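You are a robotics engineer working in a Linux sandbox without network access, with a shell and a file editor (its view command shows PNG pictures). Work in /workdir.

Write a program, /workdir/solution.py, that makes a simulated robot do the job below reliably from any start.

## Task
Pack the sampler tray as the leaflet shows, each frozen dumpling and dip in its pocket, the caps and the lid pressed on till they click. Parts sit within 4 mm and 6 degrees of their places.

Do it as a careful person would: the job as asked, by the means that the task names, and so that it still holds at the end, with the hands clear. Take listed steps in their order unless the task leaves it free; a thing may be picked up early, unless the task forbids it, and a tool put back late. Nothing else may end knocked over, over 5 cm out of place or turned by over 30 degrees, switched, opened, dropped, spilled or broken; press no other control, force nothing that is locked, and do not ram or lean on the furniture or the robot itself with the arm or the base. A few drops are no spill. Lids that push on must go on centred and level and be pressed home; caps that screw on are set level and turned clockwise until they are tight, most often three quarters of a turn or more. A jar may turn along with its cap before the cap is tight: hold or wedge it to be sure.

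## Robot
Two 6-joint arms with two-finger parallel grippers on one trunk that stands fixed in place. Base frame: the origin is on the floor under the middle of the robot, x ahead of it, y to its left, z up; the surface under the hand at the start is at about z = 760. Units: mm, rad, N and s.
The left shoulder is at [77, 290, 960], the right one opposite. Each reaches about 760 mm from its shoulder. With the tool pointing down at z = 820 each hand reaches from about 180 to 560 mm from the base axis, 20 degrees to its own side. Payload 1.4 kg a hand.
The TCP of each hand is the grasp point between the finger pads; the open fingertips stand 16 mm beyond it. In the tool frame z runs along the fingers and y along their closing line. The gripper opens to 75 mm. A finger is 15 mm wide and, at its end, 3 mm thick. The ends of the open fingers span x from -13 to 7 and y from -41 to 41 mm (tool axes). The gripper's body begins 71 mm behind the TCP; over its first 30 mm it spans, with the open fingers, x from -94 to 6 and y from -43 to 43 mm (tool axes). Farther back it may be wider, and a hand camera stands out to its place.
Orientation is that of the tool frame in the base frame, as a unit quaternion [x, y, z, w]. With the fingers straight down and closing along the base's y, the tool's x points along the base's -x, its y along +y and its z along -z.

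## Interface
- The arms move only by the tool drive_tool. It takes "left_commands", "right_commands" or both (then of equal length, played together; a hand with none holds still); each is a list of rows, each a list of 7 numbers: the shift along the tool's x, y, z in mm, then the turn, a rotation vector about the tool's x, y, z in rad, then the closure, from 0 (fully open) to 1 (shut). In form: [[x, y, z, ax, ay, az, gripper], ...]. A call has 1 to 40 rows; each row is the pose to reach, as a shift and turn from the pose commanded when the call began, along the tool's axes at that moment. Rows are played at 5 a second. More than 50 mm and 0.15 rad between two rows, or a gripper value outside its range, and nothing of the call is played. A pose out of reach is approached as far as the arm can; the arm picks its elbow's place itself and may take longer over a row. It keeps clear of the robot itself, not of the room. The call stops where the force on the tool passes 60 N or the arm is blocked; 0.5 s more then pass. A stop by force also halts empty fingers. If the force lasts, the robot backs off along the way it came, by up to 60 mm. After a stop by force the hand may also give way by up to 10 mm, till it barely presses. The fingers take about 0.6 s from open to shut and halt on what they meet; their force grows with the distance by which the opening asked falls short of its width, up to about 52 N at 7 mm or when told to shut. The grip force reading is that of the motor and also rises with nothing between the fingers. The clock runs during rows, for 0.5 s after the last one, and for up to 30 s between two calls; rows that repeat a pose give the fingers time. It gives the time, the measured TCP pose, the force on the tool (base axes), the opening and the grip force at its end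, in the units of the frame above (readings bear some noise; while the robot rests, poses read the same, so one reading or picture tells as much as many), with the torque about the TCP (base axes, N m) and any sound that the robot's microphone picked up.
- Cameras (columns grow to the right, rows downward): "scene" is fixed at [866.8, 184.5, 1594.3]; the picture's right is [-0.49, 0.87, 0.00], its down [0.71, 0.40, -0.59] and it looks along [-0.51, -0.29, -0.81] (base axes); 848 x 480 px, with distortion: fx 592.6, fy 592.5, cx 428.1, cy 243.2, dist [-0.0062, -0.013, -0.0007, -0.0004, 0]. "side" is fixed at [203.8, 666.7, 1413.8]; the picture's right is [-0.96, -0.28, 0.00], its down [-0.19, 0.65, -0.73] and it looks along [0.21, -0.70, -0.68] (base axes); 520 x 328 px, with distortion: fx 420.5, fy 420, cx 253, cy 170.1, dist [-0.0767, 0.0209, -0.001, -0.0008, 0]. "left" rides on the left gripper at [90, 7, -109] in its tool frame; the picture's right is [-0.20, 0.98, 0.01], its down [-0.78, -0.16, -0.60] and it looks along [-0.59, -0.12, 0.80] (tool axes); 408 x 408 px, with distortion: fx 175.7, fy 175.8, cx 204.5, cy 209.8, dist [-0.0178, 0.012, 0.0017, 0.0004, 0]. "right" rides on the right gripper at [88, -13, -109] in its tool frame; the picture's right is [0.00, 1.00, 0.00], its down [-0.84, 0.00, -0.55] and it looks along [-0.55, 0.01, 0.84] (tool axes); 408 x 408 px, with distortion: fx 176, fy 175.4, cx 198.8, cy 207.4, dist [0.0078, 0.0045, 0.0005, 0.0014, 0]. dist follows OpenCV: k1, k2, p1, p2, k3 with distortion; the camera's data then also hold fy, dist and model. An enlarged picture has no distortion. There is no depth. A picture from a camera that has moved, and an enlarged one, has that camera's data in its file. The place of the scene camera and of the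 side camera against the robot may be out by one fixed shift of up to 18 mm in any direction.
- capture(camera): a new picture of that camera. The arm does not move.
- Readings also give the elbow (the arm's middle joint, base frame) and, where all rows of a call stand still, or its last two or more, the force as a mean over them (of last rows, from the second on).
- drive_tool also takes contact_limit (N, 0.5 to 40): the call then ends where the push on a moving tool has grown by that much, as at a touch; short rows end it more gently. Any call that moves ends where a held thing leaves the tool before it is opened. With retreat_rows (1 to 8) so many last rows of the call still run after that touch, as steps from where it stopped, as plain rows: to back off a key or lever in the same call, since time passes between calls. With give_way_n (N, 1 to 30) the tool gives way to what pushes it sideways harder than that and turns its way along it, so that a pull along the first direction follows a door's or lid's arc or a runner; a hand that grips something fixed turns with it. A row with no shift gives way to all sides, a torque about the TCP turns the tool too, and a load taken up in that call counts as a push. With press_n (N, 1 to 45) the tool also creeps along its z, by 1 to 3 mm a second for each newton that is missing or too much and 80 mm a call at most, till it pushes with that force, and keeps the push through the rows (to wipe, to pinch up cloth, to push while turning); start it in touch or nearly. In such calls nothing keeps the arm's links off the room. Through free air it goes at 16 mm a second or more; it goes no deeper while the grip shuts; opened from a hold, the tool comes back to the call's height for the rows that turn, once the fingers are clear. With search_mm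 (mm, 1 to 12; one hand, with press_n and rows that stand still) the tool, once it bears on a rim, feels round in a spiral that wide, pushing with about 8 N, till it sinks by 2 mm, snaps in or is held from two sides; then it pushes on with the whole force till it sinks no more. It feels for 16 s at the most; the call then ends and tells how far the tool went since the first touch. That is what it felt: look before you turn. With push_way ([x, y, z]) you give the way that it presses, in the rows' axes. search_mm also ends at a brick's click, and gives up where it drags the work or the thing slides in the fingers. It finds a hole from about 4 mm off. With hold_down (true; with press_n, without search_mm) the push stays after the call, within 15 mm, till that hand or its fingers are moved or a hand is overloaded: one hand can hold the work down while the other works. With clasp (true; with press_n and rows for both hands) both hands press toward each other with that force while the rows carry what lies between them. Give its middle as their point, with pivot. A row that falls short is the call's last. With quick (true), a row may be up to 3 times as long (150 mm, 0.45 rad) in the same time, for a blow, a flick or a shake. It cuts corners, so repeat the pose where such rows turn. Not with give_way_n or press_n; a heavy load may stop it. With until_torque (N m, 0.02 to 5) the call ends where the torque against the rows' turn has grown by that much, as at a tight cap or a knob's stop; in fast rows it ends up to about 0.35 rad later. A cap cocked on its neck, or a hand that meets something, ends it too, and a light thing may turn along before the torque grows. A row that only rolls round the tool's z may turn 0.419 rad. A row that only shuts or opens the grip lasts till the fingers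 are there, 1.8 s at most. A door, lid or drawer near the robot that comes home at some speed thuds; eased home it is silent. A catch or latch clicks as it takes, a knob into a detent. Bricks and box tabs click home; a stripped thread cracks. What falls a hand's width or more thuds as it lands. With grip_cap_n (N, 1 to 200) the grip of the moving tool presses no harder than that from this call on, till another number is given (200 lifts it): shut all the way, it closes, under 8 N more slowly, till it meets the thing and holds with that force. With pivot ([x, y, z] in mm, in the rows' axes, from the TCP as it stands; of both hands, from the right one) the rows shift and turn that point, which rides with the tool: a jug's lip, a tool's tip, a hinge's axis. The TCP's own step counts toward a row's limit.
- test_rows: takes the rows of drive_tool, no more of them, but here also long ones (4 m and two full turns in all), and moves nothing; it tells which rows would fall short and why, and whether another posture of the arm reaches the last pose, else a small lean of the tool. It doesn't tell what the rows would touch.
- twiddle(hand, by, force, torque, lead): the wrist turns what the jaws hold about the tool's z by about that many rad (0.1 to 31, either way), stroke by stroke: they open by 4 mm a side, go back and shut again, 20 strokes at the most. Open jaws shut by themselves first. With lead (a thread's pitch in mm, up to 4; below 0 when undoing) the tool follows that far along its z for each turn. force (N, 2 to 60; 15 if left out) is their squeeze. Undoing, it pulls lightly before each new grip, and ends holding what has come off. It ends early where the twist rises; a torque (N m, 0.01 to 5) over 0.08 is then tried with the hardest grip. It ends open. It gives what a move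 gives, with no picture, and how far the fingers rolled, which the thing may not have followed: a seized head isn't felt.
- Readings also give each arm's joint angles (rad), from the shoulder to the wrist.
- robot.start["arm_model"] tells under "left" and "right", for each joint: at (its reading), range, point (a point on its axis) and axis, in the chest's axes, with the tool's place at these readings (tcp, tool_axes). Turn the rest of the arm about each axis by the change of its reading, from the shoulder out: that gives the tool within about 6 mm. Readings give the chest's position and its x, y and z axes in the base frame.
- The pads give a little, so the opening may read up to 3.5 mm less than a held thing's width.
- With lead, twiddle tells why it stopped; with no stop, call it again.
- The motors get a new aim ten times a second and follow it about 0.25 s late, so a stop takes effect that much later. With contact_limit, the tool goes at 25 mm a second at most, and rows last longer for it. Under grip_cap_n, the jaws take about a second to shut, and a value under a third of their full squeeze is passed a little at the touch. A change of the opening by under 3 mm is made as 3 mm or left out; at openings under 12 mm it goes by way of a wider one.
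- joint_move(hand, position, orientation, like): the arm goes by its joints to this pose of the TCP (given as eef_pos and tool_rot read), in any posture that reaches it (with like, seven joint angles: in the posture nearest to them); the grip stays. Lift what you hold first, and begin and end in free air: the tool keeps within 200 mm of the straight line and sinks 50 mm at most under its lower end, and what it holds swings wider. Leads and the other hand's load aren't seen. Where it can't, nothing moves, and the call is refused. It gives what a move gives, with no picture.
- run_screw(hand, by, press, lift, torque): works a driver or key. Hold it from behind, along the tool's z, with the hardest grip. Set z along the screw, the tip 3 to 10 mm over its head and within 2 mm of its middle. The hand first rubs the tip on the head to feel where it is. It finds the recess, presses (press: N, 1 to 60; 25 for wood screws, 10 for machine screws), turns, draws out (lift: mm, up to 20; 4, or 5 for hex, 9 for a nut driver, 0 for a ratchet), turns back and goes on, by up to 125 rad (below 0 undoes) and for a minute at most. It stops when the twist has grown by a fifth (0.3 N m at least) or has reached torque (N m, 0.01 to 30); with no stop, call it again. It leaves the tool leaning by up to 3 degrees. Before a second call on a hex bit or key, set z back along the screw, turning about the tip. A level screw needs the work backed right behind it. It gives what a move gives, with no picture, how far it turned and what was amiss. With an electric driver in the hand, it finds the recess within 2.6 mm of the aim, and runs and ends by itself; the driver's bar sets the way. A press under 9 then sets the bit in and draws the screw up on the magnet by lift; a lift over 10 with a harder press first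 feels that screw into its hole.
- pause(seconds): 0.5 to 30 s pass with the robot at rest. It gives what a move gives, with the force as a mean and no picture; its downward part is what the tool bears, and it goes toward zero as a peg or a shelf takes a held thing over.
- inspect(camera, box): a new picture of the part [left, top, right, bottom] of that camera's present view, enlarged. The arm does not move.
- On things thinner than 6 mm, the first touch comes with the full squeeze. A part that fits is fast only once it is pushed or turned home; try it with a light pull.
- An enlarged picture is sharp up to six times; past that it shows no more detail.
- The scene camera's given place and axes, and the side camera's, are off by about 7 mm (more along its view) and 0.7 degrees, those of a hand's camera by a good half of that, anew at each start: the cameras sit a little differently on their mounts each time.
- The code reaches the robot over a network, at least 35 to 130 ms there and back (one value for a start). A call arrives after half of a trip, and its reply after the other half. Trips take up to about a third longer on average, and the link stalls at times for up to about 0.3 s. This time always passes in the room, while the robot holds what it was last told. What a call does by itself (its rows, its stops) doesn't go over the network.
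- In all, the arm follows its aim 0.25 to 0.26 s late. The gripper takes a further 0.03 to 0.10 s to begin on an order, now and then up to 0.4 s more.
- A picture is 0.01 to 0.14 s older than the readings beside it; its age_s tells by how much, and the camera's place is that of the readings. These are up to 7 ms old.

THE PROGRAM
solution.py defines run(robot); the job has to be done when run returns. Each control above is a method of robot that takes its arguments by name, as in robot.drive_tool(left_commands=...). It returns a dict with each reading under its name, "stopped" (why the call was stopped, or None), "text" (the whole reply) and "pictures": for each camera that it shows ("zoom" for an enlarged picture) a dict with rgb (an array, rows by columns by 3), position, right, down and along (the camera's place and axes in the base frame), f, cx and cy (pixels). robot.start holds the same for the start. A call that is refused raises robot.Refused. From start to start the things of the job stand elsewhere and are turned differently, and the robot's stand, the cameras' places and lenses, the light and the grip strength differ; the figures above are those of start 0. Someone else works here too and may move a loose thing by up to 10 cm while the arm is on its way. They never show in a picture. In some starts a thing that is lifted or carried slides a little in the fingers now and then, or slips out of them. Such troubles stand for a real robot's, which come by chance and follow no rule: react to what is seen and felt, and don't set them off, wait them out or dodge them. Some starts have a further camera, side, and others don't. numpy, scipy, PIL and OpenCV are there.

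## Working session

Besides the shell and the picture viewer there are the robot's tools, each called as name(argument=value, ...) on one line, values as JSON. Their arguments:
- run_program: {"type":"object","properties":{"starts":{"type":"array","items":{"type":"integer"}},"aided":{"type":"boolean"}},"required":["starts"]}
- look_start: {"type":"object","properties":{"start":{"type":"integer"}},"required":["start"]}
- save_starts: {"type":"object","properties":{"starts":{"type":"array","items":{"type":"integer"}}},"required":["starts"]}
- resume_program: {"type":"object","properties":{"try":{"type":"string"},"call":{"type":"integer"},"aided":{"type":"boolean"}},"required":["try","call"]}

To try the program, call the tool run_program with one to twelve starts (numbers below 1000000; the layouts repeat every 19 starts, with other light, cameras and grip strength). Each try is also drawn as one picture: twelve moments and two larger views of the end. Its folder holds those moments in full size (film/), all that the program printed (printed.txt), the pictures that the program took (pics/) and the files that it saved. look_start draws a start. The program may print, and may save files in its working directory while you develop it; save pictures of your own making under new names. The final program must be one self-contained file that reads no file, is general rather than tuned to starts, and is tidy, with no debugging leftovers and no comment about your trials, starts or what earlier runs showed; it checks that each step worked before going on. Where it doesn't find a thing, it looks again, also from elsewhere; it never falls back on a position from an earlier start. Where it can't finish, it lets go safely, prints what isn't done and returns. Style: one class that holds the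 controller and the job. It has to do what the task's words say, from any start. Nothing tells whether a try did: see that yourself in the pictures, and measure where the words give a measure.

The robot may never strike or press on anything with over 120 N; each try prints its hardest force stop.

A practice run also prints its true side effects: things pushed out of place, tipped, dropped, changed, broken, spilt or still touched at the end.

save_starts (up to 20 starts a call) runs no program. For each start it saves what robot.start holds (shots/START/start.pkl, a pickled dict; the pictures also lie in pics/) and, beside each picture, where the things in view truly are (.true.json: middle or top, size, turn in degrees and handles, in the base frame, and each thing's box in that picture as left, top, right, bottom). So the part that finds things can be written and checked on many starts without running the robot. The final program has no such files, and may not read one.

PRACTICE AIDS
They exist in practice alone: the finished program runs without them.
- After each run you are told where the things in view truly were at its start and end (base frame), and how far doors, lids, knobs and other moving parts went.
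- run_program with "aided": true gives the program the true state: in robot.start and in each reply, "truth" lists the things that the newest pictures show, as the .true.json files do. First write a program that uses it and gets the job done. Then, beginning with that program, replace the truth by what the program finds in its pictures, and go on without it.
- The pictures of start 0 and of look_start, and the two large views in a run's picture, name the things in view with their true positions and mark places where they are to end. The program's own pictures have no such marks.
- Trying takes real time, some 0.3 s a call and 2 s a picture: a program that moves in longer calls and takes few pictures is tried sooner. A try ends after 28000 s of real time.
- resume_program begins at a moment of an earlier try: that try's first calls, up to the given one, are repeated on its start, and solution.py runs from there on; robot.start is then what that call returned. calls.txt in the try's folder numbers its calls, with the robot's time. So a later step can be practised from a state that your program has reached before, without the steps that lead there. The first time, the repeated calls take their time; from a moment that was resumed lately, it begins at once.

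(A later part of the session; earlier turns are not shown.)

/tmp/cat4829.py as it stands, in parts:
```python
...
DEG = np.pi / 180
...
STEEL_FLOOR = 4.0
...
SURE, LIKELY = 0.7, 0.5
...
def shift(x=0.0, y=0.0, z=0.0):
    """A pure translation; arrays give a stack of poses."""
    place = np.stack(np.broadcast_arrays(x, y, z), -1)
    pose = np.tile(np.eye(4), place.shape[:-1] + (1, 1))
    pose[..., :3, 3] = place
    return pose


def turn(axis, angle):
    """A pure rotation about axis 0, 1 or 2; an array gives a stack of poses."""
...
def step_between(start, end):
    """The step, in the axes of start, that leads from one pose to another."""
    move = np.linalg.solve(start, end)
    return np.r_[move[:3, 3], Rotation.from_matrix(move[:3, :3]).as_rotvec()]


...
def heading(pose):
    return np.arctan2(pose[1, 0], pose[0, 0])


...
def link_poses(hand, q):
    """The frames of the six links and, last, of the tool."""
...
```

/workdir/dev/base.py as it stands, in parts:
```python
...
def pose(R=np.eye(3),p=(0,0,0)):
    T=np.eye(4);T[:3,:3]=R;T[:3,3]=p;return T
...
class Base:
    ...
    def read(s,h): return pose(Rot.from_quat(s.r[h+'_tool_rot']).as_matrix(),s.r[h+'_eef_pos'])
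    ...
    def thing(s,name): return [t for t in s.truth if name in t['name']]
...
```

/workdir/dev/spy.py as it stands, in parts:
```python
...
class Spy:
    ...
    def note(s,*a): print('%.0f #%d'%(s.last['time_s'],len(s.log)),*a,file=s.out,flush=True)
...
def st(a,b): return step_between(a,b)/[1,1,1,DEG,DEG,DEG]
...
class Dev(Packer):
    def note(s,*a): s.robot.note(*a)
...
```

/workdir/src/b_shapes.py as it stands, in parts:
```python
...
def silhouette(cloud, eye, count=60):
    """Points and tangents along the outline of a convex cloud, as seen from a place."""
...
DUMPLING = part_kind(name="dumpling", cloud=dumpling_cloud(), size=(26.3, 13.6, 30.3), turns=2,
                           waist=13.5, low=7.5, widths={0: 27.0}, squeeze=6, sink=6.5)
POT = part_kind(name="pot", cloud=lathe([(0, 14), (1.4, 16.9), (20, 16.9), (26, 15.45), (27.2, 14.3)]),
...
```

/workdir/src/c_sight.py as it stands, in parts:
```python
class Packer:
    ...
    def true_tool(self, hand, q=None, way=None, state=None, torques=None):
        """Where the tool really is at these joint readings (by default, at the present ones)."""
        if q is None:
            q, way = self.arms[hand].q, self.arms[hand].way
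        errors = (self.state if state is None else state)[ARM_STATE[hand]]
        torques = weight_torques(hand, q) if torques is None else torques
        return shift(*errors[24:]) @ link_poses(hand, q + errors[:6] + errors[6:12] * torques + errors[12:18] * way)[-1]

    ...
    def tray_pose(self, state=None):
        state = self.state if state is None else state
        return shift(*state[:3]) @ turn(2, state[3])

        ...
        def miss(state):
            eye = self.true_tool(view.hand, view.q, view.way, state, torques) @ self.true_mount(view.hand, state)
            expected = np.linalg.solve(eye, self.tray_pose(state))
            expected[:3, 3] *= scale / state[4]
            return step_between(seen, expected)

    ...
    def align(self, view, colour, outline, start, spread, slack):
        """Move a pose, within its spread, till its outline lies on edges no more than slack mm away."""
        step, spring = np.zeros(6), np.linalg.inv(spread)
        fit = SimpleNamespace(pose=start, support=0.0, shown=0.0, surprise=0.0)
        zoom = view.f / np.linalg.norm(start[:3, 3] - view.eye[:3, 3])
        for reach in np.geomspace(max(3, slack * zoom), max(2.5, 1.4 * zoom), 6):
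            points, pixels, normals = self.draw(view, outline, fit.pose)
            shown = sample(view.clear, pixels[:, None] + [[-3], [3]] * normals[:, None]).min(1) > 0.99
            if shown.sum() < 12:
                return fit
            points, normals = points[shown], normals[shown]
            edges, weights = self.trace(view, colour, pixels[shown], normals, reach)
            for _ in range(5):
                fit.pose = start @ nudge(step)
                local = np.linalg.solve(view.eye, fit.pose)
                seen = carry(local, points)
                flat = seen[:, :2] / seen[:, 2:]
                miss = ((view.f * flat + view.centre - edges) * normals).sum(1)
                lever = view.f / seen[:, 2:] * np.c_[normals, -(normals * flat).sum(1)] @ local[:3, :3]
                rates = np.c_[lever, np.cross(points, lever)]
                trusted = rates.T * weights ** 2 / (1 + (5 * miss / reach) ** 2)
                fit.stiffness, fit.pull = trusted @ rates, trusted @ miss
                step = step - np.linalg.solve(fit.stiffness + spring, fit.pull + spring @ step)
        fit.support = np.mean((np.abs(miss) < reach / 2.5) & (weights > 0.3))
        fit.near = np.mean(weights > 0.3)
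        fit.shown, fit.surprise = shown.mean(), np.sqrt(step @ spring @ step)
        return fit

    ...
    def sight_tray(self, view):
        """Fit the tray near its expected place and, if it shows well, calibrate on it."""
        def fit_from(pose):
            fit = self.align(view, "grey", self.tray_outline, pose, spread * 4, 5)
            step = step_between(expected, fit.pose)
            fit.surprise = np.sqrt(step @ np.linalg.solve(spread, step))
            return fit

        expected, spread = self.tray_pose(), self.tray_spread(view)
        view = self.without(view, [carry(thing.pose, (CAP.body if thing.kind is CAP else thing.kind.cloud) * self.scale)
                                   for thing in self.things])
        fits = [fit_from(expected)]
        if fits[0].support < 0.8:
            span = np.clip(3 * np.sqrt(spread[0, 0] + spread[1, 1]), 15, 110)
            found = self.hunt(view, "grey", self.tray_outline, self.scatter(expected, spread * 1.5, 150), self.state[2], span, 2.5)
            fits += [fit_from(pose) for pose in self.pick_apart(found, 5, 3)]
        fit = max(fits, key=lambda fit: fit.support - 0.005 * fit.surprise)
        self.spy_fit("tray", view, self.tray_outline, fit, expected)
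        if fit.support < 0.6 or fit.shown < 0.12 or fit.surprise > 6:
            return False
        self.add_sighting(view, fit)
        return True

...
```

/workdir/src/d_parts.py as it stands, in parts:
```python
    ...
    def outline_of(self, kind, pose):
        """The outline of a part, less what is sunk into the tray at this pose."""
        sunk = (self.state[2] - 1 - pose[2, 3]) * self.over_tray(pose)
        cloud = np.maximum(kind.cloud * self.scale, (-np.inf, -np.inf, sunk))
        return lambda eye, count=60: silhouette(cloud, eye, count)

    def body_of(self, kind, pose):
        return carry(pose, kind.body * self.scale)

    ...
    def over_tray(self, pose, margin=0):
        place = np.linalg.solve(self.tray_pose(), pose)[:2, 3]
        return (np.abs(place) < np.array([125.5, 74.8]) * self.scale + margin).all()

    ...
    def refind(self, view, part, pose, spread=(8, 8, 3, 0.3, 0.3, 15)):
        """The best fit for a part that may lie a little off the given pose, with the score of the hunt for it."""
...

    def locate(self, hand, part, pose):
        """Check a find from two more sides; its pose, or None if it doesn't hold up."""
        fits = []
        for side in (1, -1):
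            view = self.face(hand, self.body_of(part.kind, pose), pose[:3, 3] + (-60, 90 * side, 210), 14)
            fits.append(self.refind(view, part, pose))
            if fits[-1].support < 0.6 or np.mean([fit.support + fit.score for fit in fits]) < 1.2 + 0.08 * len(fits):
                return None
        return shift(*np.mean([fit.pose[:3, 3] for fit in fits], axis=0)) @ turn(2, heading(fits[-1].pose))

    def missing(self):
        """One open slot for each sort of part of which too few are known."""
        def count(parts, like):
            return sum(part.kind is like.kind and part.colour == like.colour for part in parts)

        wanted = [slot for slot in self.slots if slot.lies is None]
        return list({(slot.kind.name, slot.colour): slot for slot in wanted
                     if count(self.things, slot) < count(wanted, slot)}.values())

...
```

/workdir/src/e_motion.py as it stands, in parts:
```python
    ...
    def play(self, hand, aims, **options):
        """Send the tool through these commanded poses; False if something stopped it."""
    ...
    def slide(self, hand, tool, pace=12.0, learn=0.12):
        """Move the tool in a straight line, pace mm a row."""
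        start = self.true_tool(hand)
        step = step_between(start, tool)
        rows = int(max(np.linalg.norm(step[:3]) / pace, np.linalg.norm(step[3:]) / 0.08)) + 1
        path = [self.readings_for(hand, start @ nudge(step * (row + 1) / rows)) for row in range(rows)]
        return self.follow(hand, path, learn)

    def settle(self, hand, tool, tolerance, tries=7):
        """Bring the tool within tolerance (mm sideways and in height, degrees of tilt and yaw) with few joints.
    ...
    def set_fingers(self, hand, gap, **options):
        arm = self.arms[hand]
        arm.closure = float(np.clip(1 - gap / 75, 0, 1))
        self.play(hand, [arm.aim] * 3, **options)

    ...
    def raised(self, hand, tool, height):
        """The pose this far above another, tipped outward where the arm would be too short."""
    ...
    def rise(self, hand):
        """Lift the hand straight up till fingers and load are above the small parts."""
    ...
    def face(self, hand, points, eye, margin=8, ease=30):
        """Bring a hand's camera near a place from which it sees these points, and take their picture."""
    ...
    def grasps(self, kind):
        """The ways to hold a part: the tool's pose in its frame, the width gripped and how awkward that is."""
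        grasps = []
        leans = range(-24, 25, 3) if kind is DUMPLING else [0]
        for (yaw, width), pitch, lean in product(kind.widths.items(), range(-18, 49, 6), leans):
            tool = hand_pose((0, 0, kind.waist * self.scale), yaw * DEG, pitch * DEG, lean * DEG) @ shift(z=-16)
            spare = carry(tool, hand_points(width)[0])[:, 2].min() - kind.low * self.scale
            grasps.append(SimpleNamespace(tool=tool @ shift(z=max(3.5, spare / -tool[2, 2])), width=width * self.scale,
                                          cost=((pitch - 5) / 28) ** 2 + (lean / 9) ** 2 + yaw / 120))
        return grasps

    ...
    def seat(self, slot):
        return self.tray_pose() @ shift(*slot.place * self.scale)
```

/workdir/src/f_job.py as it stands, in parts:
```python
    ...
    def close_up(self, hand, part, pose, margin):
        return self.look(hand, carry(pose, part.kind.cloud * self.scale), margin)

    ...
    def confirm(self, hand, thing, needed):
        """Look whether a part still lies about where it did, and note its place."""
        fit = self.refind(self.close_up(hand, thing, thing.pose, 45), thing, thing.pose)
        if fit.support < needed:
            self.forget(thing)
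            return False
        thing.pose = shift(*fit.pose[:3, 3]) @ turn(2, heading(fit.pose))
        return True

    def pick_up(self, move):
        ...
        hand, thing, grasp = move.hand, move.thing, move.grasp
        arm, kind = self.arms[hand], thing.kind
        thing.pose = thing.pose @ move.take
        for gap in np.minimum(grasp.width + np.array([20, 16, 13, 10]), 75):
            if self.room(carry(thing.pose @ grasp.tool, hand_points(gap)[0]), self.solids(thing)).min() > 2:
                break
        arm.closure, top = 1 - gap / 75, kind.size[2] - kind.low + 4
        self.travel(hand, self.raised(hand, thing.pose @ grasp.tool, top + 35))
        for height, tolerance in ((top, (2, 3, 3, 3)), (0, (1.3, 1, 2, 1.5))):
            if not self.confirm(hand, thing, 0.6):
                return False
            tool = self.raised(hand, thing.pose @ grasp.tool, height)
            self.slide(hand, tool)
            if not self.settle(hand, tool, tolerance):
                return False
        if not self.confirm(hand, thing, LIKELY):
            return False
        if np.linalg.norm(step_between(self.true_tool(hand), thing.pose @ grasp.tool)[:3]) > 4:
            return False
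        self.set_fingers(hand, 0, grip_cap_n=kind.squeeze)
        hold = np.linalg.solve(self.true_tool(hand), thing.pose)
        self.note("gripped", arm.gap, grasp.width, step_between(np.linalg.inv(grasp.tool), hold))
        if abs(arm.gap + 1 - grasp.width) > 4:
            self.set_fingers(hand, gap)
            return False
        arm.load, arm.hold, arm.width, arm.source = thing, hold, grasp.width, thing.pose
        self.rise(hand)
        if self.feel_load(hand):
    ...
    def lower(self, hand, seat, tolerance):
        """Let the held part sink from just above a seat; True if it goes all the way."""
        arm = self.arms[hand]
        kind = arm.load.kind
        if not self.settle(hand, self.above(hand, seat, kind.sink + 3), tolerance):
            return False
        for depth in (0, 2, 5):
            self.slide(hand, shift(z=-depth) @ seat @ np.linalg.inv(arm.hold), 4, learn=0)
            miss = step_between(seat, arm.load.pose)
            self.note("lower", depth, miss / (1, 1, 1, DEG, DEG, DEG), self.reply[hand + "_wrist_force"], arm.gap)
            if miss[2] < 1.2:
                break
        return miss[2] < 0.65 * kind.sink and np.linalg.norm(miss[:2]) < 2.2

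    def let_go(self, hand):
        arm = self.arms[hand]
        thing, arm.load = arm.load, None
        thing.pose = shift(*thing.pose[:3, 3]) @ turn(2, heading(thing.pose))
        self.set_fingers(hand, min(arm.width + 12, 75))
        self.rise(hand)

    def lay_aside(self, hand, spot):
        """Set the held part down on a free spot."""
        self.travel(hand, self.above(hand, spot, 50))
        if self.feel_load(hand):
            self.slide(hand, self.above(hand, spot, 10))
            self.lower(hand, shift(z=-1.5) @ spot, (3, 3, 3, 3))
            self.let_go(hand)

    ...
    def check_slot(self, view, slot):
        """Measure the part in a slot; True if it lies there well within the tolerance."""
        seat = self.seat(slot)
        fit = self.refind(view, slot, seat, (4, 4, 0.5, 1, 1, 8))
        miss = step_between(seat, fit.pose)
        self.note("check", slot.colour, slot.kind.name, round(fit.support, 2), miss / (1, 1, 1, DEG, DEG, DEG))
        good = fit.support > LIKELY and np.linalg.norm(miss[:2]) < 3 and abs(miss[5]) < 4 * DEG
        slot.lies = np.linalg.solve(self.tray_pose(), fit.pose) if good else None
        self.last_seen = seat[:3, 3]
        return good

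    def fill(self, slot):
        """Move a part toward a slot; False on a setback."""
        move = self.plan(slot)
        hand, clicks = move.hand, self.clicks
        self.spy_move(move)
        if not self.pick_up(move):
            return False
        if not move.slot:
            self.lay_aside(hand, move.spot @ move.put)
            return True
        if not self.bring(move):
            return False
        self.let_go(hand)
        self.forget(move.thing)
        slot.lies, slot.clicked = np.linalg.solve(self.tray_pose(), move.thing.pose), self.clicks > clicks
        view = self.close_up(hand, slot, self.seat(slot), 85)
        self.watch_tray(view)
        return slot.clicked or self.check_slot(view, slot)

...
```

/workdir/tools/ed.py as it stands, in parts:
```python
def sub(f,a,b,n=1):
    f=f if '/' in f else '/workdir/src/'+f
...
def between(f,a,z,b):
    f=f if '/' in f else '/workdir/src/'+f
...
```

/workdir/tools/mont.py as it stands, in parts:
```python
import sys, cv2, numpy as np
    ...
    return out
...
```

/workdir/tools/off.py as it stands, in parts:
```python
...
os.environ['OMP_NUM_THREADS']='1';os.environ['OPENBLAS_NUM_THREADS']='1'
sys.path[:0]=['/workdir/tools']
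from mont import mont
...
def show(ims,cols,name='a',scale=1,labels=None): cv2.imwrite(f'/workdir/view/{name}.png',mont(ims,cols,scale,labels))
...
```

```bash
cd /workdir && cat > /tmp/e1.py <<'E'
import sys;sys.path.insert(0,'/workdir/tools')
from ed import *
sub('c_sight.py','support=0.0, shown=0.0, surprise=0.0)','support=0.0, near=0.0, shown=0.0, surprise=0.0)')
sub('c_sight.py','''            fit.surprise = np.sqrt(step @ np.linalg.solve(spread, step))
            return fit''','''            fit.support, fit.surprise = (fit.support + fit.near) / 2, np.sqrt(step @ np.linalg.solve(spread, step))
            return fit''')
sub('c_sight.py','if fit.support < 0.6 or fit.shown < 0.12 or fit.surprise > 6:','if fit.support < 0.62 or fit.shown < 0.12 or fit.surprise > 6:')
sub('d_parts.py','''        return lambda eye, count=60: silhouette(cloud, eye, count)''','''        return lambda eye: silhouette(cloud, eye)''')
between('d_parts.py','    def locate','    def missing','''    def level(self, view, part, pose):
        """A fitted pose made level. White on steel shows its distance badly, so the other dumplings tell its height."""
        place = pose[:3, 3]
        if part.kind is DUMPLING and part.colour == "white" and not self.over_tray(pose):
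            heights = [thing.pose[2, 3] for thing in self.things if thing.kind is DUMPLING and thing.colour != "white"]
            floor = np.median(heights + [self.table + STEEL_FLOOR])
            ray = view.eye[:3, 3] - place - (0, 0, DUMPLING.waist)
            place = place + ray * (np.clip(place[2], floor - 2, floor + 1) - place[2]) / ray[2]
        return shift(*place) @ turn(2, heading(pose))

    def locate(self, hand, part, pose):
        """Check a find from two more sides; its pose, or None if it doesn't hold up."""
        merits, poses = [], []
        for side in (1, -1):
            view = self.face(hand, self.body_of(part.kind, pose), pose[:3, 3] + (-60, 90 * side, 210), 14)
            fit = self.refind(view, part, pose)
            merits.append(fit.support + fit.score)
            poses.append(self.level(view, part, fit.pose))
            if fit.support < 0.6 or np.mean(merits) < 1.2 + 0.08 * len(merits):
                return None
        return shift(*np.mean(poses, axis=0)[:3, 3]) @ turn(2, heading(poses[-1]))

''')
sub('f_job.py','''        fit = self.refind(self.close_up(hand, thing, thing.pose, 45), thing, thing.pose)
''','''        view = self.close_up(hand, thing, thing.pose, 45)
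        fit = self.refind(view, thing, thing.pose)
''')
sub('f_job.py','''        thing.pose = shift(*fit.pose[:3, 3]) @ turn(2, heading(fit.pose))
        return True''','''        thing.pose = self.level(view, thing, fit.pose)
        return True''')
between('f_job.py','        for height, tolerance in ((top','        self.set_fingers(hand, 0, grip_cap_n=kind','''        for height in (top, 0, 0, 0):
            if not self.confirm(hand, thing, 0.6 if height else LIKELY):
                return False
            tool = self.raised(hand, thing.pose @ grasp.tool, height)
            if np.linalg.norm(step_between(self.true_tool(hand), tool)[:3]) < 3.5:
                break
            self.slide(hand, tool)
            if not self.settle(hand, tool, (2, 3, 3, 3) if height else (1.3, 1, 2, 1.5)):
                return False
        else:
            return False
''')
sub('f_job.py','if miss[2] < 1.2:','if miss[2] < 2:')
between('f_job.py','    def let_go','    def lay_aside','''    def let_go(self, hand):
        """Take the pressure off, so that the fingertips drag nothing along, open them and lift the hand."""
        arm = self.arms[hand]
        thing, arm.load = arm.load, None
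        thing.pose = shift(*thing.pose[:3, 3]) @ turn(2, heading(thing.pose))
        self.slide(hand, shift(z=0.3) @ self.true_tool(hand), learn=0)
        self.note("eased", step_between(thing.pose, self.true_tool(hand) @ arm.hold) / (1, 1, 1, DEG, DEG, DEG))
        self.set_fingers(hand, min(arm.width + 12, 75))
        self.rise(hand)

''')
between('f_job.py','        slot.lies = np.linalg.solve(self.tray_pose(), fit.pose) if good','    def fill','''        slot.lies = np.linalg.solve(self.tray_pose(), fit.pose) if good else None
        self.last_seen = seat[:3, 3]
        if not good and fit.support > SURE:
            self.things.append(SimpleNamespace(kind=slot.kind, colour=slot.colour, pose=self.level(view, slot, fit.pose)))
        return good

''')
sub('b_shapes.py','waist=13.5, low=7.5','waist=13.5, low=7.8')
E
python /tmp/e1.py; sed -n '/def follow/,/return True/p' src/e_motion.py
```

```text
    def follow(self, hand, path, learn=0.12):
        """Go through joint readings in free air, leading each joint by the lag that its friction causes."""
        arm, aims, ways = self.arms[hand], [], np.zeros(6)
        path = [np.clip(q, JOINT_MIN - 0.12, JOINT_MAX + 0.07) for q in path if np.isfinite(q).all()] or [arm.q]
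        for before, q in zip([arm.q, *path], path):
            ways = np.where(np.abs(q - before) > 2e-4, np.sign(q - before), ways)
            aims.append(q + arm.lags.mean(0) + ways * (arm.lags[1] - arm.lags[0]) / 2)
        if not self.play(hand, [link_poses(hand, q)[-1] for q in aims + aims[-1:]]):
            return False
        arm.lags += learn * (aims[-1] - arm.q - arm.lags) * [ways < 0, ways > 0]
        arm.lags = np.clip(arm.lags, -3 * DEAD_BAND, 3 * DEAD_BAND)
        return True
```

```bash
cd /workdir && cat > /tmp/e1.py <<'E'
import sys;sys.path.insert(0,'/workdir/tools')
from ed import *
sub('f_job.py','self.slide(hand, shift(z=0.3) @ self.true_tool(hand), learn=0)','self.play(hand, [shift(z=1.5) @ link_poses(hand, arm.q + arm.lags.mean(0))[-1]])')
sub('b_shapes.py','waist=13.5, low=7.8','waist=13.5, low=8.8')
sub('e_motion.py','tool @ shift(z=max(3.5, spare / -tool[2, 2]))','tool @ shift(z=max(3, spare / -tool[2, 2]))')
E
python /tmp/e1.py; cat > tools/sum.py <<'E'
import sys,glob,re
for d in sorted(glob.glob('/workdir/runs/%s*'%sys.argv[1])):
    try: N=open(d+'/notes.txt').read().split('\n')
    except Exception: continue
    c=lambda k:sum(k in l for l in N);st=[l for l in N if ' STEP ' in l]
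    print(d[14:],'first',st[0].split()[1] if st else None,'last',st[-1] if st else None,'|',{k:c(k) for k in('SETBACK','RELAY','lost','lower 0','FAR','reach','stopped in','snap','thud','Traceback') if c(k)},open(d+'/printed.txt').read()[-90:].replace('\n','; '))
E
sh tools/mk.sh full
```

```text
(no output)
```

run_program(starts=[48,53,55,56,26,31,33,24,19,20], aided=true)

```text
start 48: the program ran to its end; ended at 88 s after 46 calls; force stops 0; side effects: none; picture: runs/016_start48/film.png
truly, at the start (base frame, mm): black sampler tray middle [530.0, 81.0, 770.0], turned -90.0 degrees; frozen white dumpling middle [425.0, 362.0, 783.0], turned 64.0 degrees; frozen white dumpling middle [366.0, 312.0, 783.0], turned 80.0 degrees; frozen white dumpling middle [519.0, 291.0, 783.0], turned 39.0 degrees; frozen green dumpling middle [404.0, 438.0, 783.0], turned 132.0 degrees; frozen green dumpling middle [462.0, 419.0, 783.0], turned -9.0 degrees; frozen green dumpling middle [491.0, 359.0, 783.0], turned -152.0 degrees; frozen purple dumpling middle [333.0, 397.0, 783.0], turned -51.0 degrees; frozen purple dumpling middle [464.0, 303.0, 783.0], turned -146.0 degrees; frozen purple dumpling middle [403.0, 254.0, 783.0], turned -8.0 degrees; red dip pot middle [317.0, 491.0, 778.0], turned 179.0 degrees; yellow dip pot middle [336.0, 136.0, 778.0], turned -50.0 degrees; white pot cap middle [381.0, 18.0, 769.0], turned -116.0 degrees; white pot cap middle [402.0, -96.0, 769.0], turned -96.0 degrees; clear sampler lid middle [590.0, -220.0, 795.0], turned -56.0 degrees; frozen dumpling tray middle [438.0, 352.0, 769.0], turned -66.0 degrees
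truly, at the end (base frame, mm): black sampler tray middle [530.0, 81.0, 770.0], turned -90.0 degrees; frozen white dumpling middle [425.0, 362.0, 783.0], turned 64.0 degrees; frozen white dumpling middle [366.0, 312.0, 783.0], turned 80.0 degrees; frozen white dumpling middle [519.0, 291.0, 783.0], turned 39.0 degrees; frozen green dumpling middle [404.0, 438.0, 783.0], turned 132.0 degrees; frozen green dumpling middle [462.0, 419.0, 783.0], turned -9.0 degrees; frozen green dumpling middle [491.0, 359.0, 783.0], turned -152.0 degrees; frozen purple dumpling middle [333.0, 397.0, 783.0], turned -51.0 degrees; frozen purple dumpling middle [464.0, 303.0, 783.0], turned -146.0 degrees; frozen purple dumpling middle [403.0, 254.0, 783.0], turned -8.0 degrees; red dip pot middle [317.0, 491.0, 778.0], turned 179.0 degrees; yellow dip pot middle [336.0, 136.0, 778.0], turned -50.0 degrees; white pot cap middle [381.0, 18.0, 769.0], turned -116.0 degrees; white pot cap middle [402.0, -96.0, 769.0], turned -96.0 degrees; clear sampler lid middle [590.0, -220.0, 795.0], turned -56.0 degrees; frozen dumpling tray middle [438.0, 352.0, 769.0], turned -66.0 degrees
Stopped: the left arm could not be calibrated

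start 53: the program ran to its end; ended at 1461 s after 1057 calls; force stops 0; side effects: none; picture: runs/016_start53/film.png
truly, at the start (base frame, mm): black sampler tray middle [592.0, -115.0, 763.0], turned -77.0 degrees; frozen white dumpling middle [442.0, 201.0, 776.0], turned 129.0 degrees; frozen white dumpling middle [566.0, 201.0, 776.0], turned 68.0 degrees; frozen white dumpling middle [514.0, 180.0, 776.0], turned -70.0 degrees; frozen green dumpling middle [585.0, 107.0, 776.0], turned -164.0 degrees; frozen green dumpling middle [467.0, 105.0, 776.0], turned -62.0 degrees; frozen green dumpling middle [510.0, 105.0, 776.0], turned -107.0 degrees; frozen purple dumpling middle [552.0, 259.0, 776.0], turned 51.0 degrees; frozen purple dumpling middle [428.0, 148.0, 776.0], turned 32.0 degrees; frozen purple dumpling middle [477.0, 243.0, 776.0], turned 6.0 degrees; red dip pot middle [437.0, -56.0, 771.0], turned 100.0 degrees; yellow dip pot middle [466.0, -175.0, 771.0], turned 130.0 degrees; white pot cap middle [496.0, -395.0, 762.0], turned 139.0 degrees; white pot cap middle [430.0, -233.0, 762.0], turned 177.0 degrees; clear sampler lid middle [668.0, -359.0, 788.0], turned -157.0 degrees; frozen dumpling tray middle [508.0, 169.0, 763.0], turned -74.0 degrees
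truly, at the end (base frame, mm): black sampler tray middle [589.0, -117.0, 763.0], turned -76.0 degrees; frozen white dumpling middle [639.0, -144.0, 777.0], turned 102.0 degrees; frozen white dumpling middle [529.0, -45.0, 777.0], turned -76.0 degrees; frozen white dumpling middle [583.0, -95.0, 777.0], turned -76.0 degrees; frozen green dumpling middle [571.0, -35.0, 777.0], turned 104.0 degrees; frozen green dumpling middle [625.0, -85.0, 777.0], turned -78.0 degrees; frozen green dumpling middle [556.0, -164.0, 777.0], turned 105.0 degrees; frozen purple dumpling middle [542.0, -105.0, 777.0], turned 103.0 degrees; frozen purple dumpling middle [600.0, -153.0, 777.0], turned -77.0 degrees; frozen purple dumpling middle [613.0, -26.0, 777.0], turned -76.0 degrees; red dip pot middle [583.0, -213.0, 775.0], turned 125.0 degrees; yellow dip pot middle [640.0, -197.0, 775.0], turned 155.0 degrees; white pot cap middle [583.0, -213.0, 788.0], turned 124.0 degrees; white pot cap middle [640.0, -197.0, 788.0], turned -179.0 degrees; clear sampler lid middle [595.0, -116.0, 796.0], turned -75.0 degrees
Stopped: not found: green dumpling
Not done: green dumpling
Not done: green dumpling
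Not done: teal lid

start 55: the program ran to its end; ended at 722 s after 567 calls; force stops 0; side effects: none; picture: runs/016_start55/film.png
truly, at the start (base frame, mm): black sampler tray middle [395.0, -38.0, 769.0], turned -77.0 degrees; frozen white dumpling middle [349.0, 260.0, 782.0], turned 175.0 degrees; frozen white dumpling middle [288.0, 239.0, 782.0], turned 74.0 degrees; frozen white dumpling middle [389.0, 350.0, 782.0], turned -62.0 degrees; frozen green dumpling middle [335.0, 337.0, 782.0], turned -8.0 degrees; frozen green dumpling middle [266.0, 319.0, 782.0], turned 137.0 degrees; frozen green dumpling middle [361.0, 187.0, 782.0], turned -138.0 degrees; frozen purple dumpling middle [292.0, 167.0, 782.0], turned 88.0 degrees; frozen purple dumpling middle [404.0, 245.0, 782.0], turned -112.0 degrees; frozen purple dumpling middle [416.0, 167.0, 782.0], turned -59.0 degrees; red dip pot middle [280.0, -143.0, 776.0], turned -96.0 degrees; yellow dip pot middle [252.0, 40.0, 776.0], turned 154.0 degrees; white pot cap middle [263.0, -16.0, 768.0], turned 131.0 degrees; white pot cap middle [315.0, -243.0, 768.0], turned 78.0 degrees; clear sampler lid middle [514.0, -342.0, 794.0], turned -147.0 degrees; frozen dumpling tray middle [346.0, 247.0, 768.0], turned -82.0 degrees
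truly, at the end (base frame, mm): black sampler tray middle [395.0, -36.0, 769.0], turned -77.0 degrees; frozen white dumpling middle [446.0, -61.0, 783.0], turned 103.0 degrees; frozen white dumpling middle [391.0, -13.0, 783.0], turned 104.0 degrees; frozen white dumpling middle [333.0, 38.0, 783.0], turned 103.0 degrees; frozen green dumpling middle [434.0, -3.0, 783.0], turned -77.0 degrees; frozen green dumpling middle [377.0, 47.0, 783.0], turned 103.0 degrees; frozen green dumpling middle [360.0, -82.0, 783.0], turned 103.0 degrees; frozen purple dumpling middle [419.0, 57.0, 783.0], turned 103.0 degrees; frozen purple dumpling middle [347.0, -21.0, 783.0], turned -76.0 degrees; frozen purple dumpling middle [404.0, -74.0, 783.0], turned -77.0 degrees; red dip pot middle [386.0, -135.0, 781.0], turned -73.0 degrees; yellow dip pot middle [447.0, -121.0, 781.0], turned 17.0 degrees; white pot cap middle [386.0, -135.0, 794.0], turned 95.0 degrees; white pot cap middle [447.0, -121.0, 794.0], turned 101.0 degrees; clear sampler lid middle [395.0, -36.0, 799.0], turned -77.0 degrees; frozen dumpling tray middle [346.0, 247.0, 768.0], turned -82.0 degrees

start 56: the program ran to its end; ended at 1124 s after 818 calls; force stops 0; side effects: none; picture: runs/016_start56/film.png
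truly, at the start (base frame, mm): black sampler tray middle [400.0, -150.0, 767.0], turned -84.0 degrees; frozen white dumpling middle [420.0, 62.0, 780.0], turned -90.0 degrees; frozen white dumpling middle [500.0, 40.0, 780.0], turned -24.0 degrees; frozen white dumpling middle [523.0, 161.0, 780.0], turned 53.0 degrees; frozen green dumpling middle [452.0, 163.0, 780.0], turned -143.0 degrees; frozen green dumpling middle [521.0, 83.0, 780.0], turned -140.0 degrees; frozen green dumpling middle [391.0, 202.0, 780.0], turned -113.0 degrees; frozen purple dumpling middle [369.0, 29.0, 780.0], turned -158.0 degrees; frozen purple dumpling middle [376.0, 133.0, 780.0], turned 13.0 degrees; frozen purple dumpling middle [450.0, 111.0, 780.0], turned -1.0 degrees; red dip pot middle [222.0, -308.0, 775.0], turned -170.0 degrees; yellow dip pot middle [259.0, -13.0, 775.0], turned 60.0 degrees; white pot cap middle [251.0, -163.0, 766.0], turned 20.0 degrees; white pot cap middle [245.0, -249.0, 766.0], turned 146.0 degrees; clear sampler lid middle [339.0, -455.0, 791.0], turned 178.0 degrees; frozen dumpling tray middle [440.0, 111.0, 767.0], turned -97.0 degrees
truly, at the end (base frame, mm): black sampler tray middle [395.0, -150.0, 767.0], turned -83.0 degrees; frozen white dumpling middle [443.0, -182.0, 781.0], turned -81.0 degrees; frozen white dumpling middle [343.0, -75.0, 781.0], turned -83.0 degrees; frozen white dumpling middle [393.0, -128.0, 781.0], turned -83.0 degrees; frozen green dumpling middle [385.0, -71.0, 781.0], turned 97.0 degrees; frozen green dumpling middle [434.0, -123.0, 781.0], turned 97.0 degrees; frozen green dumpling middle [357.0, -190.0, 781.0], turned 96.0 degrees; frozen purple dumpling middle [427.0, -65.0, 781.0], turned -82.0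 degrees; frozen purple dumpling middle [399.0, -187.0, 781.0], turned 98.0 degrees; frozen purple dumpling middle [351.0, -132.0, 781.0], turned -83.0 degrees; red dip pot middle [377.0, -242.0, 779.0], turned 67.0 degrees; yellow dip pot middle [435.0, -236.0, 779.0], turned -43.0 degrees; white pot cap middle [435.0, -236.0, 792.0], turned -62.0 degrees; white pot cap middle [377.0, -242.0, 792.0], turned 63.0 degrees; clear sampler lid middle [395.0, -150.0, 796.0], turned -83.0 degrees; dumpling middle [595.0, -516.0, 773.0]

start 26: the program ran to its end; ended at 696 s after 524 calls; force stops 0; side effects: none; picture: runs/016_start26/film.png
truly, at the start (base frame, mm): black sampler tray middle [536.0, -120.0, 768.0], turned -83.0 degrees; frozen white dumpling middle [470.0, 301.0, 781.0], turned 104.0 degrees; frozen white dumpling middle [498.0, 134.0, 781.0], turned -175.0 degrees; frozen white dumpling middle [440.0, 161.0, 781.0], turned -20.0 degrees; frozen green dumpling middle [591.0, 236.0, 781.0], turned 29.0 degrees; frozen green dumpling middle [514.0, 202.0, 781.0], turned 38.0 degrees; frozen green dumpling middle [582.0, 179.0, 781.0], turned 149.0 degrees; frozen purple dumpling middle [532.0, 288.0, 781.0], turned 139.0 degrees; frozen purple dumpling middle [457.0, 206.0, 781.0], turned 158.0 degrees; frozen purple dumpling middle [559.0, 130.0, 781.0], turned -173.0 degrees; red dip pot middle [416.0, -33.0, 775.0], turned 4.0 degrees; yellow dip pot middle [433.0, 59.0, 775.0], turned 11.0 degrees; white pot cap middle [369.0, -222.0, 767.0], turned -66.0 degrees; white pot cap middle [382.0, -148.0, 767.0], turned 104.0 degrees; clear sampler lid middle [487.0, -453.0, 792.0], turned 87.0 degrees; frozen dumpling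 tray middle [521.0, 209.0, 768.0], turned -102.0 degrees
truly, at the end (base frame, mm): black sampler tray middle [538.0, -120.0, 768.0], turned -83.0 degrees; frozen white dumpling middle [470.0, 301.0, 781.0], turned 104.0 degrees; frozen white dumpling middle [498.0, 134.0, 781.0], turned -175.0 degrees; frozen white dumpling middle [651.0, -143.0, 773.0], turned -79.0 degrees; frozen green dumpling middle [591.0, 236.0, 781.0], turned 29.0 degrees; frozen green dumpling middle [503.0, 174.0, 781.0], turned 39.0 degrees; frozen green dumpling middle [582.0, 179.0, 781.0], turned 149.0 degrees; frozen purple dumpling middle [532.0, 288.0, 781.0], turned 139.0 degrees; frozen purple dumpling middle [457.0, 206.0, 781.0], turned 158.0 degrees; frozen purple dumpling middle [559.0, 130.0, 781.0], turned -173.0 degrees; red dip pot middle [416.0, -33.0, 775.0], turned 4.0 degrees; yellow dip pot middle [433.0, 59.0, 775.0], turned 11.0 degrees; white pot cap middle [369.0, -222.0, 767.0], turned -66.0 degrees; white pot cap middle [382.0, -148.0, 767.0], turned 104.0 degrees; clear sampler lid middle [487.0, -453.0, 792.0], turned 87.0 degrees; frozen dumpling tray middle [521.0, 209.0, 768.0], turned -102.0 degrees
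Not done: white dumpling
Not done: white dumpling
Not done: white dumpling
Not done: green dumpling
Not done: green dumpling
Not done: green dumpling
Not done: purple dumpling
Not done: purple dumpling
Not done: purple dumpling
Not done: yellow pot
Not done: red pot
Not done: white cap
Not done: white cap
Not done: teal lid

start 31: the program ran to its end; ended at 1612 s after 1272 calls; force stops 0; side effects: none; picture: runs/016_start31/film.png
truly, at the start (base frame, mm): black sampler tray middle [535.0, -95.0, 771.0], turned -94.0 degrees; frozen white dumpling middle [590.0, 116.0, 784.0], turned -168.0 degrees; frozen white dumpling middle [462.0, 244.0, 784.0], turned 143.0 degrees; frozen white dumpling middle [477.0, 185.0, 784.0], turned 68.0 degrees; frozen green dumpling middle [534.0, 241.0, 784.0], turned 170.0 degrees; frozen green dumpling middle [591.0, 229.0, 784.0], turned -41.0 degrees; frozen green dumpling middle [584.0, 179.0, 784.0], turned 158.0 degrees; frozen purple dumpling middle [475.0, 114.0, 784.0], turned -114.0 degrees; frozen purple dumpling middle [529.0, 108.0, 784.0], turned 163.0 degrees; frozen purple dumpling middle [528.0, 161.0, 784.0], turned 153.0 degrees; red dip pot middle [362.0, 62.0, 778.0], turned -154.0 degrees; yellow dip pot middle [409.0, -37.0, 778.0], turned 143.0 degrees; white pot cap middle [337.0, -167.0, 770.0], turned 141.0 degrees; white pot cap middle [424.0, -306.0, 770.0], turned -46.0 degrees; clear sampler lid middle [438.0, -430.0, 795.0], turned -179.0 degrees; frozen dumpling tray middle [529.0, 172.0, 771.0], turned -94.0 degrees
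truly, at the end (base frame, mm): black sampler tray middle [533.0, -94.0, 771.0], turned -95.0 degrees; frozen white dumpling middle [570.0, -133.0, 784.0], turned 86.0 degrees; frozen white dumpling middle [535.0, -72.0, 784.0], turned 82.0 degrees; frozen white dumpling middle [497.0, -11.0, 784.0], turned 86.0 degrees; frozen green dumpling middle [575.0, -74.0, 784.0], turned 84.0 degrees; frozen green dumpling middle [538.0, -14.0, 784.0], turned -95.0 degrees; frozen green dumpling middle [489.0, -125.0, 784.0], turned -94.0 degrees; frozen purple dumpling middle [580.0, -17.0, 784.0], turned -97.0 degrees; frozen purple dumpling middle [531.0, -132.0, 784.0], turned 86.0 degrees; frozen purple dumpling middle [492.0, -70.0, 784.0], turned 86.0 degrees; red dip pot middle [497.0, -180.0, 783.0], turned -151.0 degrees; yellow dip pot middle [556.0, -184.0, 783.0], turned -172.0 degrees; white pot cap middle [556.0, -184.0, 795.0], turned 128.0 degrees; white pot cap middle [497.0, -180.0, 795.0], turned -1.0 degrees; clear sampler lid middle [533.0, -94.0, 800.0], turned -95.0 degrees

start 33: the program ran to its end; ended at 910 s after 670 calls; force stops 0; side effects: none; picture: runs/016_start33/film.png
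truly, at the start (base frame, mm): black sampler tray middle [467.0, -330.0, 767.0], turned 91.0 degrees; frozen white dumpling middle [509.0, -63.0, 780.0], turned 79.0 degrees; frozen white dumpling middle [435.0, 72.0, 780.0], turned 95.0 degrees; frozen white dumpling middle [449.0, -93.0, 780.0], turned -60.0 degrees; frozen green dumpling middle [491.0, 97.0, 780.0], turned 18.0 degrees; frozen green dumpling middle [579.0, 71.0, 780.0], turned -142.0 degrees; frozen green dumpling middle [446.0, -2.0, 780.0], turned 46.0 degrees; frozen purple dumpling middle [497.0, 19.0, 780.0], turned 109.0 degrees; frozen purple dumpling middle [574.0, 20.0, 780.0], turned 1.0 degrees; frozen purple dumpling middle [558.0, -48.0, 780.0], turned -135.0 degrees; red dip pot middle [372.0, -174.0, 775.0], turned -66.0 degrees; yellow dip pot middle [317.0, -331.0, 775.0], turned -32.0 degrees; white pot cap middle [335.0, -268.0, 767.0], turned -72.0 degrees; white pot cap middle [322.0, -496.0, 767.0], turned -84.0 degrees; clear sampler lid middle [490.0, -586.0, 792.0], turned 159.0 degrees
truly, at the end (base frame, mm): black sampler tray middle [473.0, -330.0, 767.0], turned 90.0 degrees; frozen white dumpling middle [515.0, -409.0, 781.0], turned -89.0 degrees; frozen white dumpling middle [474.0, -351.0, 781.0], turned -89.0 degrees; frozen white dumpling middle [429.0, -294.0, 781.0], turned 91.0 degrees; frozen green dumpling middle [472.0, -410.0, 781.0], turned -89.0 degrees; frozen green dumpling middle [514.0, -295.0, 781.0], turned -89.0 degrees; frozen green dumpling middle [430.0, -352.0, 781.0], turned 91.0 degrees; frozen purple dumpling middle [430.0, -412.0, 781.0], turned 90.0 degrees; frozen purple dumpling middle [514.0, -351.0, 781.0], turned -90.0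 degrees; frozen purple dumpling middle [472.0, -294.0, 781.0], turned -89.0 degrees; red dip pot middle [502.0, -240.0, 780.0], turned -34.0 degrees; yellow dip pot middle [443.0, -241.0, 780.0], turned 59.0 degrees; white pot cap middle [443.0, -241.0, 792.0], turned -64.0 degrees; white pot cap middle [502.0, -240.0, 792.0], turned -15.0 degrees; clear sampler lid middle [473.0, -330.0, 796.0], turned 90.0 degrees

start 24: the program ran to its end; ended at 1332 s after 1050 calls; force stops 0; side effects: none; picture: runs/016_start24/film.png
truly, at the start (base frame, mm): black sampler tray middle [518.0, 83.0, 762.0], turned -40.0 degrees; frozen white dumpling middle [225.0, 361.0, 775.0], turned -14.0 degrees; frozen white dumpling middle [337.0, 273.0, 775.0], turned -85.0 degrees; frozen white dumpling middle [255.0, 417.0, 775.0], turned 35.0 degrees; frozen green dumpling middle [295.0, 233.0, 775.0], turned 36.0 degrees; frozen green dumpling middle [313.0, 330.0, 775.0], turned 153.0 degrees; frozen green dumpling middle [407.0, 282.0, 775.0], turned -168.0 degrees; frozen purple dumpling middle [317.0, 441.0, 775.0], turned 130.0 degrees; frozen purple dumpling middle [373.0, 356.0, 775.0], turned -48.0 degrees; frozen purple dumpling middle [264.0, 293.0, 775.0], turned -43.0 degrees; red dip pot middle [393.0, -48.0, 769.0], turned 134.0 degrees; yellow dip pot middle [333.0, 127.0, 769.0], turned 123.0 degrees; white pot cap middle [416.0, -131.0, 761.0], turned -18.0 degrees; white pot cap middle [282.0, 120.0, 761.0], turned -93.0 degrees; clear sampler lid middle [656.0, -209.0, 786.0], turned -35.0 degrees; frozen dumpling tray middle [303.0, 339.0, 762.0], turned -63.0 degrees
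truly, at the end (base frame, mm): black sampler tray middle [517.0, 83.0, 762.0], turned -40.0 degrees; frozen white dumpling middle [429.0, 100.0, 776.0], turned -39.0 degrees; frozen white dumpling middle [574.0, 89.0, 776.0], turned -39.0 degrees; frozen white dumpling middle [500.0, 99.0, 776.0], turned -38.0 degrees; frozen green dumpling middle [518.0, 27.0, 776.0], turned -40.0 degrees; frozen green dumpling middle [458.0, 134.0, 776.0], turned 142.0 degrees; frozen green dumpling middle [526.0, 129.0, 776.0], turned 142.0 degrees; frozen purple dumpling middle [547.0, 60.0, 776.0], turned 140.0 degrees; frozen purple dumpling middle [483.0, 165.0, 776.0], turned -37.0 degrees; frozen purple dumpling middle [474.0, 67.0, 776.0], turned -38.0 degrees; red dip pot middle [565.0, 2.0, 774.0], turned 129.0 degrees; yellow dip pot middle [606.0, 48.0, 774.0], turned 125.0 degrees; white pot cap middle [565.0, 2.0, 787.0], turned 42.0 degrees; white pot cap middle [606.0, 48.0, 787.0], turned -33.0 degrees; clear sampler lid middle [637.0, -189.0, 786.0], turned -36.0 degrees; frozen dumpling tray middle [303.0, 339.0, 762.0], turned -63.0 degrees
Not done: white dumpling
Not done: green dumpling
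Not done: purple dumpling
Not done: teal lid

start 19: the program ran to its end; ended at 840 s after 667 calls; force stops 0; side effects: none; picture: runs/016_start19/film.png
truly, at the start (base frame, mm): black sampler tray middle [424.0, -68.0, 766.0], turned -91.0 degrees; frozen white dumpling middle [309.0, 284.0, 779.0], turned -177.0 degrees; frozen white dumpling middle [381.0, 213.0, 779.0], turned 171.0 degrees; frozen white dumpling middle [326.0, 187.0, 779.0], turned -72.0 degrees; frozen green dumpling middle [460.0, 202.0, 779.0], turned 166.0 degrees; frozen green dumpling middle [366.0, 151.0, 779.0], turned 94.0 degrees; frozen green dumpling middle [320.0, 122.0, 779.0], turned 70.0 degrees; frozen purple dumpling middle [434.0, 308.0, 779.0], turned -1.0 degrees; frozen purple dumpling middle [381.0, 266.0, 779.0], turned 149.0 degrees; frozen purple dumpling middle [447.0, 140.0, 779.0], turned 145.0 degrees; red dip pot middle [247.0, 62.0, 774.0], turned -147.0 degrees; yellow dip pot middle [307.0, -27.0, 774.0], turned -32.0 degrees; white pot cap middle [246.0, -51.0, 765.0], turned -85.0 degrees; white pot cap middle [251.0, -149.0, 765.0], turned -86.0 degrees; clear sampler lid middle [375.0, -466.0, 791.0], turned -90.0 degrees; frozen dumpling tray middle [381.0, 213.0, 766.0], turned -90.0 degrees
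truly, at the end (base frame, mm): black sampler tray middle [422.0, -67.0, 766.0], turned -91.0 degrees; frozen white dumpling middle [424.0, -43.0, 780.0], turned 91.0 degrees; frozen white dumpling middle [465.0, -105.0, 780.0], turned 86.0 degrees; frozen white dumpling middle [381.0, 21.0, 780.0], turned -90.0 degrees; frozen green dumpling middle [377.0, -103.0, 780.0], turned 89.0 degrees; frozen green dumpling middle [425.0, 16.0, 780.0], turned 88.0 degrees; frozen green dumpling middle [466.0, -45.0, 780.0], turned 90.0 degrees; frozen purple dumpling middle [423.0, -107.0, 780.0], turned -92.0 degrees; frozen purple dumpling middle [468.0, 19.0, 780.0], turned 89.0 degrees; frozen purple dumpling middle [379.0, -42.0, 780.0], turned 89.0 degrees; red dip pot middle [389.0, -161.0, 779.0], turned -158.0 degrees; yellow dip pot middle [451.0, -161.0, 779.0], turned 17.0 degrees; white pot cap middle [451.0, -161.0, 792.0], turned -136.0 degrees; white pot cap middle [389.0, -161.0, 792.0], turned -137.0 degrees; clear sampler lid middle [422.0, -67.0, 796.0], turned 89.0 degrees; frozen dumpling tray middle [381.0, 213.0, 766.0], turned -90.0 degrees

start 20: the program ran to its end; ended at 954 s after 765 calls; force stops 0; side effects: none; picture: runs/016_start20/film.png
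truly, at the start (base frame, mm): black sampler tray middle [518.0, 28.0, 776.0], turned -79.0 degrees; frozen white dumpling middle [404.0, 293.0, 789.0], turned -1.0 degrees; frozen white dumpling middle [441.0, 351.0, 789.0], turned 49.0 degrees; frozen white dumpling middle [455.0, 228.0, 789.0], turned 74.0 degrees; frozen green dumpling middle [529.0, 217.0, 789.0], turned -92.0 degrees; frozen green dumpling middle [458.0, 293.0, 789.0], turned -94.0 degrees; frozen green dumpling middle [394.0, 229.0, 789.0], turned -68.0 degrees; frozen purple dumpling middle [360.0, 355.0, 789.0], turned 73.0 degrees; frozen purple dumpling middle [504.0, 289.0, 789.0], turned 77.0 degrees; frozen purple dumpling middle [520.0, 351.0, 789.0], turned -127.0 degrees; red dip pot middle [382.0, -62.0, 784.0], turned -49.0 degrees; yellow dip pot middle [321.0, 235.0, 784.0], turned -163.0 degrees; white pot cap middle [368.0, 87.0, 775.0], turned 14.0 degrees; white pot cap middle [385.0, 4.0, 775.0], turned -115.0 degrees; clear sampler lid middle [582.0, -321.0, 801.0], turned 25.0 degrees; frozen dumpling tray middle [458.0, 293.0, 776.0], turned -80.0 degrees
truly, at the end (base frame, mm): black sampler tray middle [510.0, 26.0, 776.0], turned -80.0 degrees; frozen white dumpling middle [507.0, 48.0, 790.0], turned -79.0 degrees; frozen white dumpling middle [452.0, 105.0, 790.0], turned -78.0 degrees; frozen white dumpling middle [562.0, -3.0, 790.0], turned -82.0 degrees; frozen green dumpling middle [496.0, 110.0, 790.0], turned -80.0 degrees; frozen green dumpling middle [473.0, -18.0, 790.0], turned -80.0 degrees; frozen green dumpling middle [551.0, 59.0, 790.0], turned -79.0 degrees; frozen purple dumpling middle [516.0, -10.0, 790.0], turned -81.0 degrees; frozen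 purple dumpling middle [461.0, 40.0, 790.0], turned -81.0 degrees; frozen purple dumpling middle [540.0, 118.0, 790.0], turned 101.0 degrees; red dip pot middle [495.0, -73.0, 789.0], turned -10.0 degrees; yellow dip pot middle [558.0, -61.0, 789.0], turned 179.0 degrees; white pot cap middle [495.0, -73.0, 802.0], turned -27.0 degrees; white pot cap middle [558.0, -61.0, 802.0], turned -135.0 degrees; clear sampler lid middle [586.0, -325.0, 801.0], turned 24.0 degrees; frozen dumpling tray middle [457.0, 293.0, 776.0], turned -80.0 degrees
Not done: white dumpling
Not done: white dumpling
Not done: green dumpling
Not done: purple dumpling
Not done: teal lid
```

```bash
cd /workdir
python tools/sum.py 016; cut -c1-200 runs/016_start48/notes.txt
```

```text
016_start19 first #242 last 814 #650 STEP 13 teal lid | {'SETBACK': 1, 'lower 0': 16, 'snap': 3} 
016_start20 first #128 last 940 #753 STEP 7 purple dumpling | {'SETBACK': 8, 'lower 0': 23, 'FAR': 2, 'snap': 2} one: white dumpling; Not done: green dumpling; Not done: purple dumpling; Not done: teal lid; 
016_start24 first #169 last 1322 #1038 STEP 13 teal lid | {'SETBACK': 15, 'RELAY': 1, 'lower 0': 27, 'snap': 2} one: white dumpling; Not done: green dumpling; Not done: purple dumpling; Not done: teal lid; 
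016_start26 first #188 last 574 #421 STEP 0 white dumpling | {'SETBACK': 4, 'RELAY': 1, 'lower 0': 23} : yellow pot; Not done: red pot; Not done: white cap; Not done: white cap; Not done: teal lid; 
016_start31 first #167 last 1584 #1253 STEP 13 teal lid | {'SETBACK': 13, 'RELAY': 4, 'lower 0': 43, 'FAR': 3, 'snap': 3} 
016_start33 first #149 last 883 #653 STEP 13 teal lid | {'SETBACK': 1, 'RELAY': 3, 'lower 0': 18, 'snap': 3} 
016_start48 first None last None | {} Stopped: the left arm could not be calibrated; 
016_start53 first #147 last 976 #742 STEP 3 green dumpling | {'SETBACK': 5, 'RELAY': 4, 'lower 0': 21, 'FAR': 2, 'snap': 2} ound: green dumpling; Not done: green dumpling; Not done: green dumpling; Not done: teal lid; 
016_start55 first #177 last 698 #551 STEP 13 teal lid | {'lower 0': 15, 'snap': 3} 
016_start56 first #339 last 1102 #806 STEP 13 teal lid | {'SETBACK': 3, 'RELAY': 1, 'lower 0': 17, 'snap': 3} 
6 #3     fingers sup 0.99 shown 1.00 sur 1.2 [-2.6 -2.7  2.9 -0.1 -0.1  0. ] 
14 #6     fingers sup 1.00 shown 1.00 sur 2.2 [ 4.  -0.8 -8.1 -0.   0.2 -0.1] 
24 #11     tray sup 0.83 shown 0.95 sur 3.1 [  1.4 -16.   13.8  -1.9   0.1  -1.7] 
31 #15     tray sup 0.97 shown 0.93 sur 11.1 [  8.2   4.  -11.7   1.7  -0.1   0.2] 
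34 #17     tray sup 0.97 shown 1.00 sur 8.5 [  7.1   5.2 -23.5   1.5   0.6   0.3] 
36 #19     tray sup 0.97 shown 1.00 sur 8.8 [  5.8   3.1 -19.    1.4   0.6   0.2] 
40 #21     tray sup 0.94 shown 0.92 sur 8.8 [  4.    1.4 -19.7   1.4   0.3   0.1] 
44 #23     tray sup 0.77 shown 0.94 sur 3.5 [ 4.6 -6.3 -4.5 -0.4 -0.5 -0.2] 
47 #25     tray sup 0.98 shown 0.99 sur 11.4 [  0.9   0.7 -14.7   1.8   0.9   0.2] 
51 #27     tray sup 0.98 shown 0.99 sur 9.1 [-10.4  -2.4 -13.8   2.2   0.6   0.6] 
56 #29     tray sup 0.93 shown 0.88 sur 13.8 [ 10.    3.3 -12.3   2.    0.9  -0.2] 
58 #31     tray sup 0.90 shown 1.00 sur 11.8 [  4.6   3.7 -13.    1.9   0.6   0.2] 
63 #33     tray sup 0.97 shown 1.00 sur 11.2 [-4.8  5.7 -8.4  2.1  0.7  0.9] 
67 #35     tray sup 0.91 shown 1.00 sur 13.5 [  2.3   4.5 -13.    2.2   1.    0.3] 
72 #37     tray sup 0.91 shown 0.97 sur 10.6 [ -5.8   1.8 -18.1   2.1   0.4   0.2] 
73 #39     tray sup 0.88 shown 0.97 sur 11.1 [ -7.4   2.  -18.    2.1   0.7   0.3] 
78 #41     tray sup 0.98 shown 0.96 sur 14.7 [ 5.3  1.9 -7.2  2.1  0.7  0.2] 
80 #43     tray sup 0.95 shown 1.00 sur 15.0 [  0.4   4.2 -10.    3.    1.2   0.7] 
84 #45     tray sup 0.93 shown 0.99 sur 7.8 [-2.2  0.3 -9.4  1.   0.6  0. ] 
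```

```bash
cd /workdir && cat > tools/vw.py <<'E'
from off import *
run=sys.argv[1];fs=[]
for a in sys.argv[2:]:
    n,_,k=a.partition(':');lo,_,hi=n.partition('-')
    for i in range(int(lo),int(hi or lo)+1): fs+=sorted(glob.glob(f'/workdir/runs/{run}/v{i:04d}_*{k}*.jpg'))
show([cv2.imread(f) for f in fs],4,'a',1,[os.path.basename(f)[1:-4] for f in fs]);print(len(fs))
E
python tools/vw.py 016_start48 11 15 17 23
```

```text
4
```

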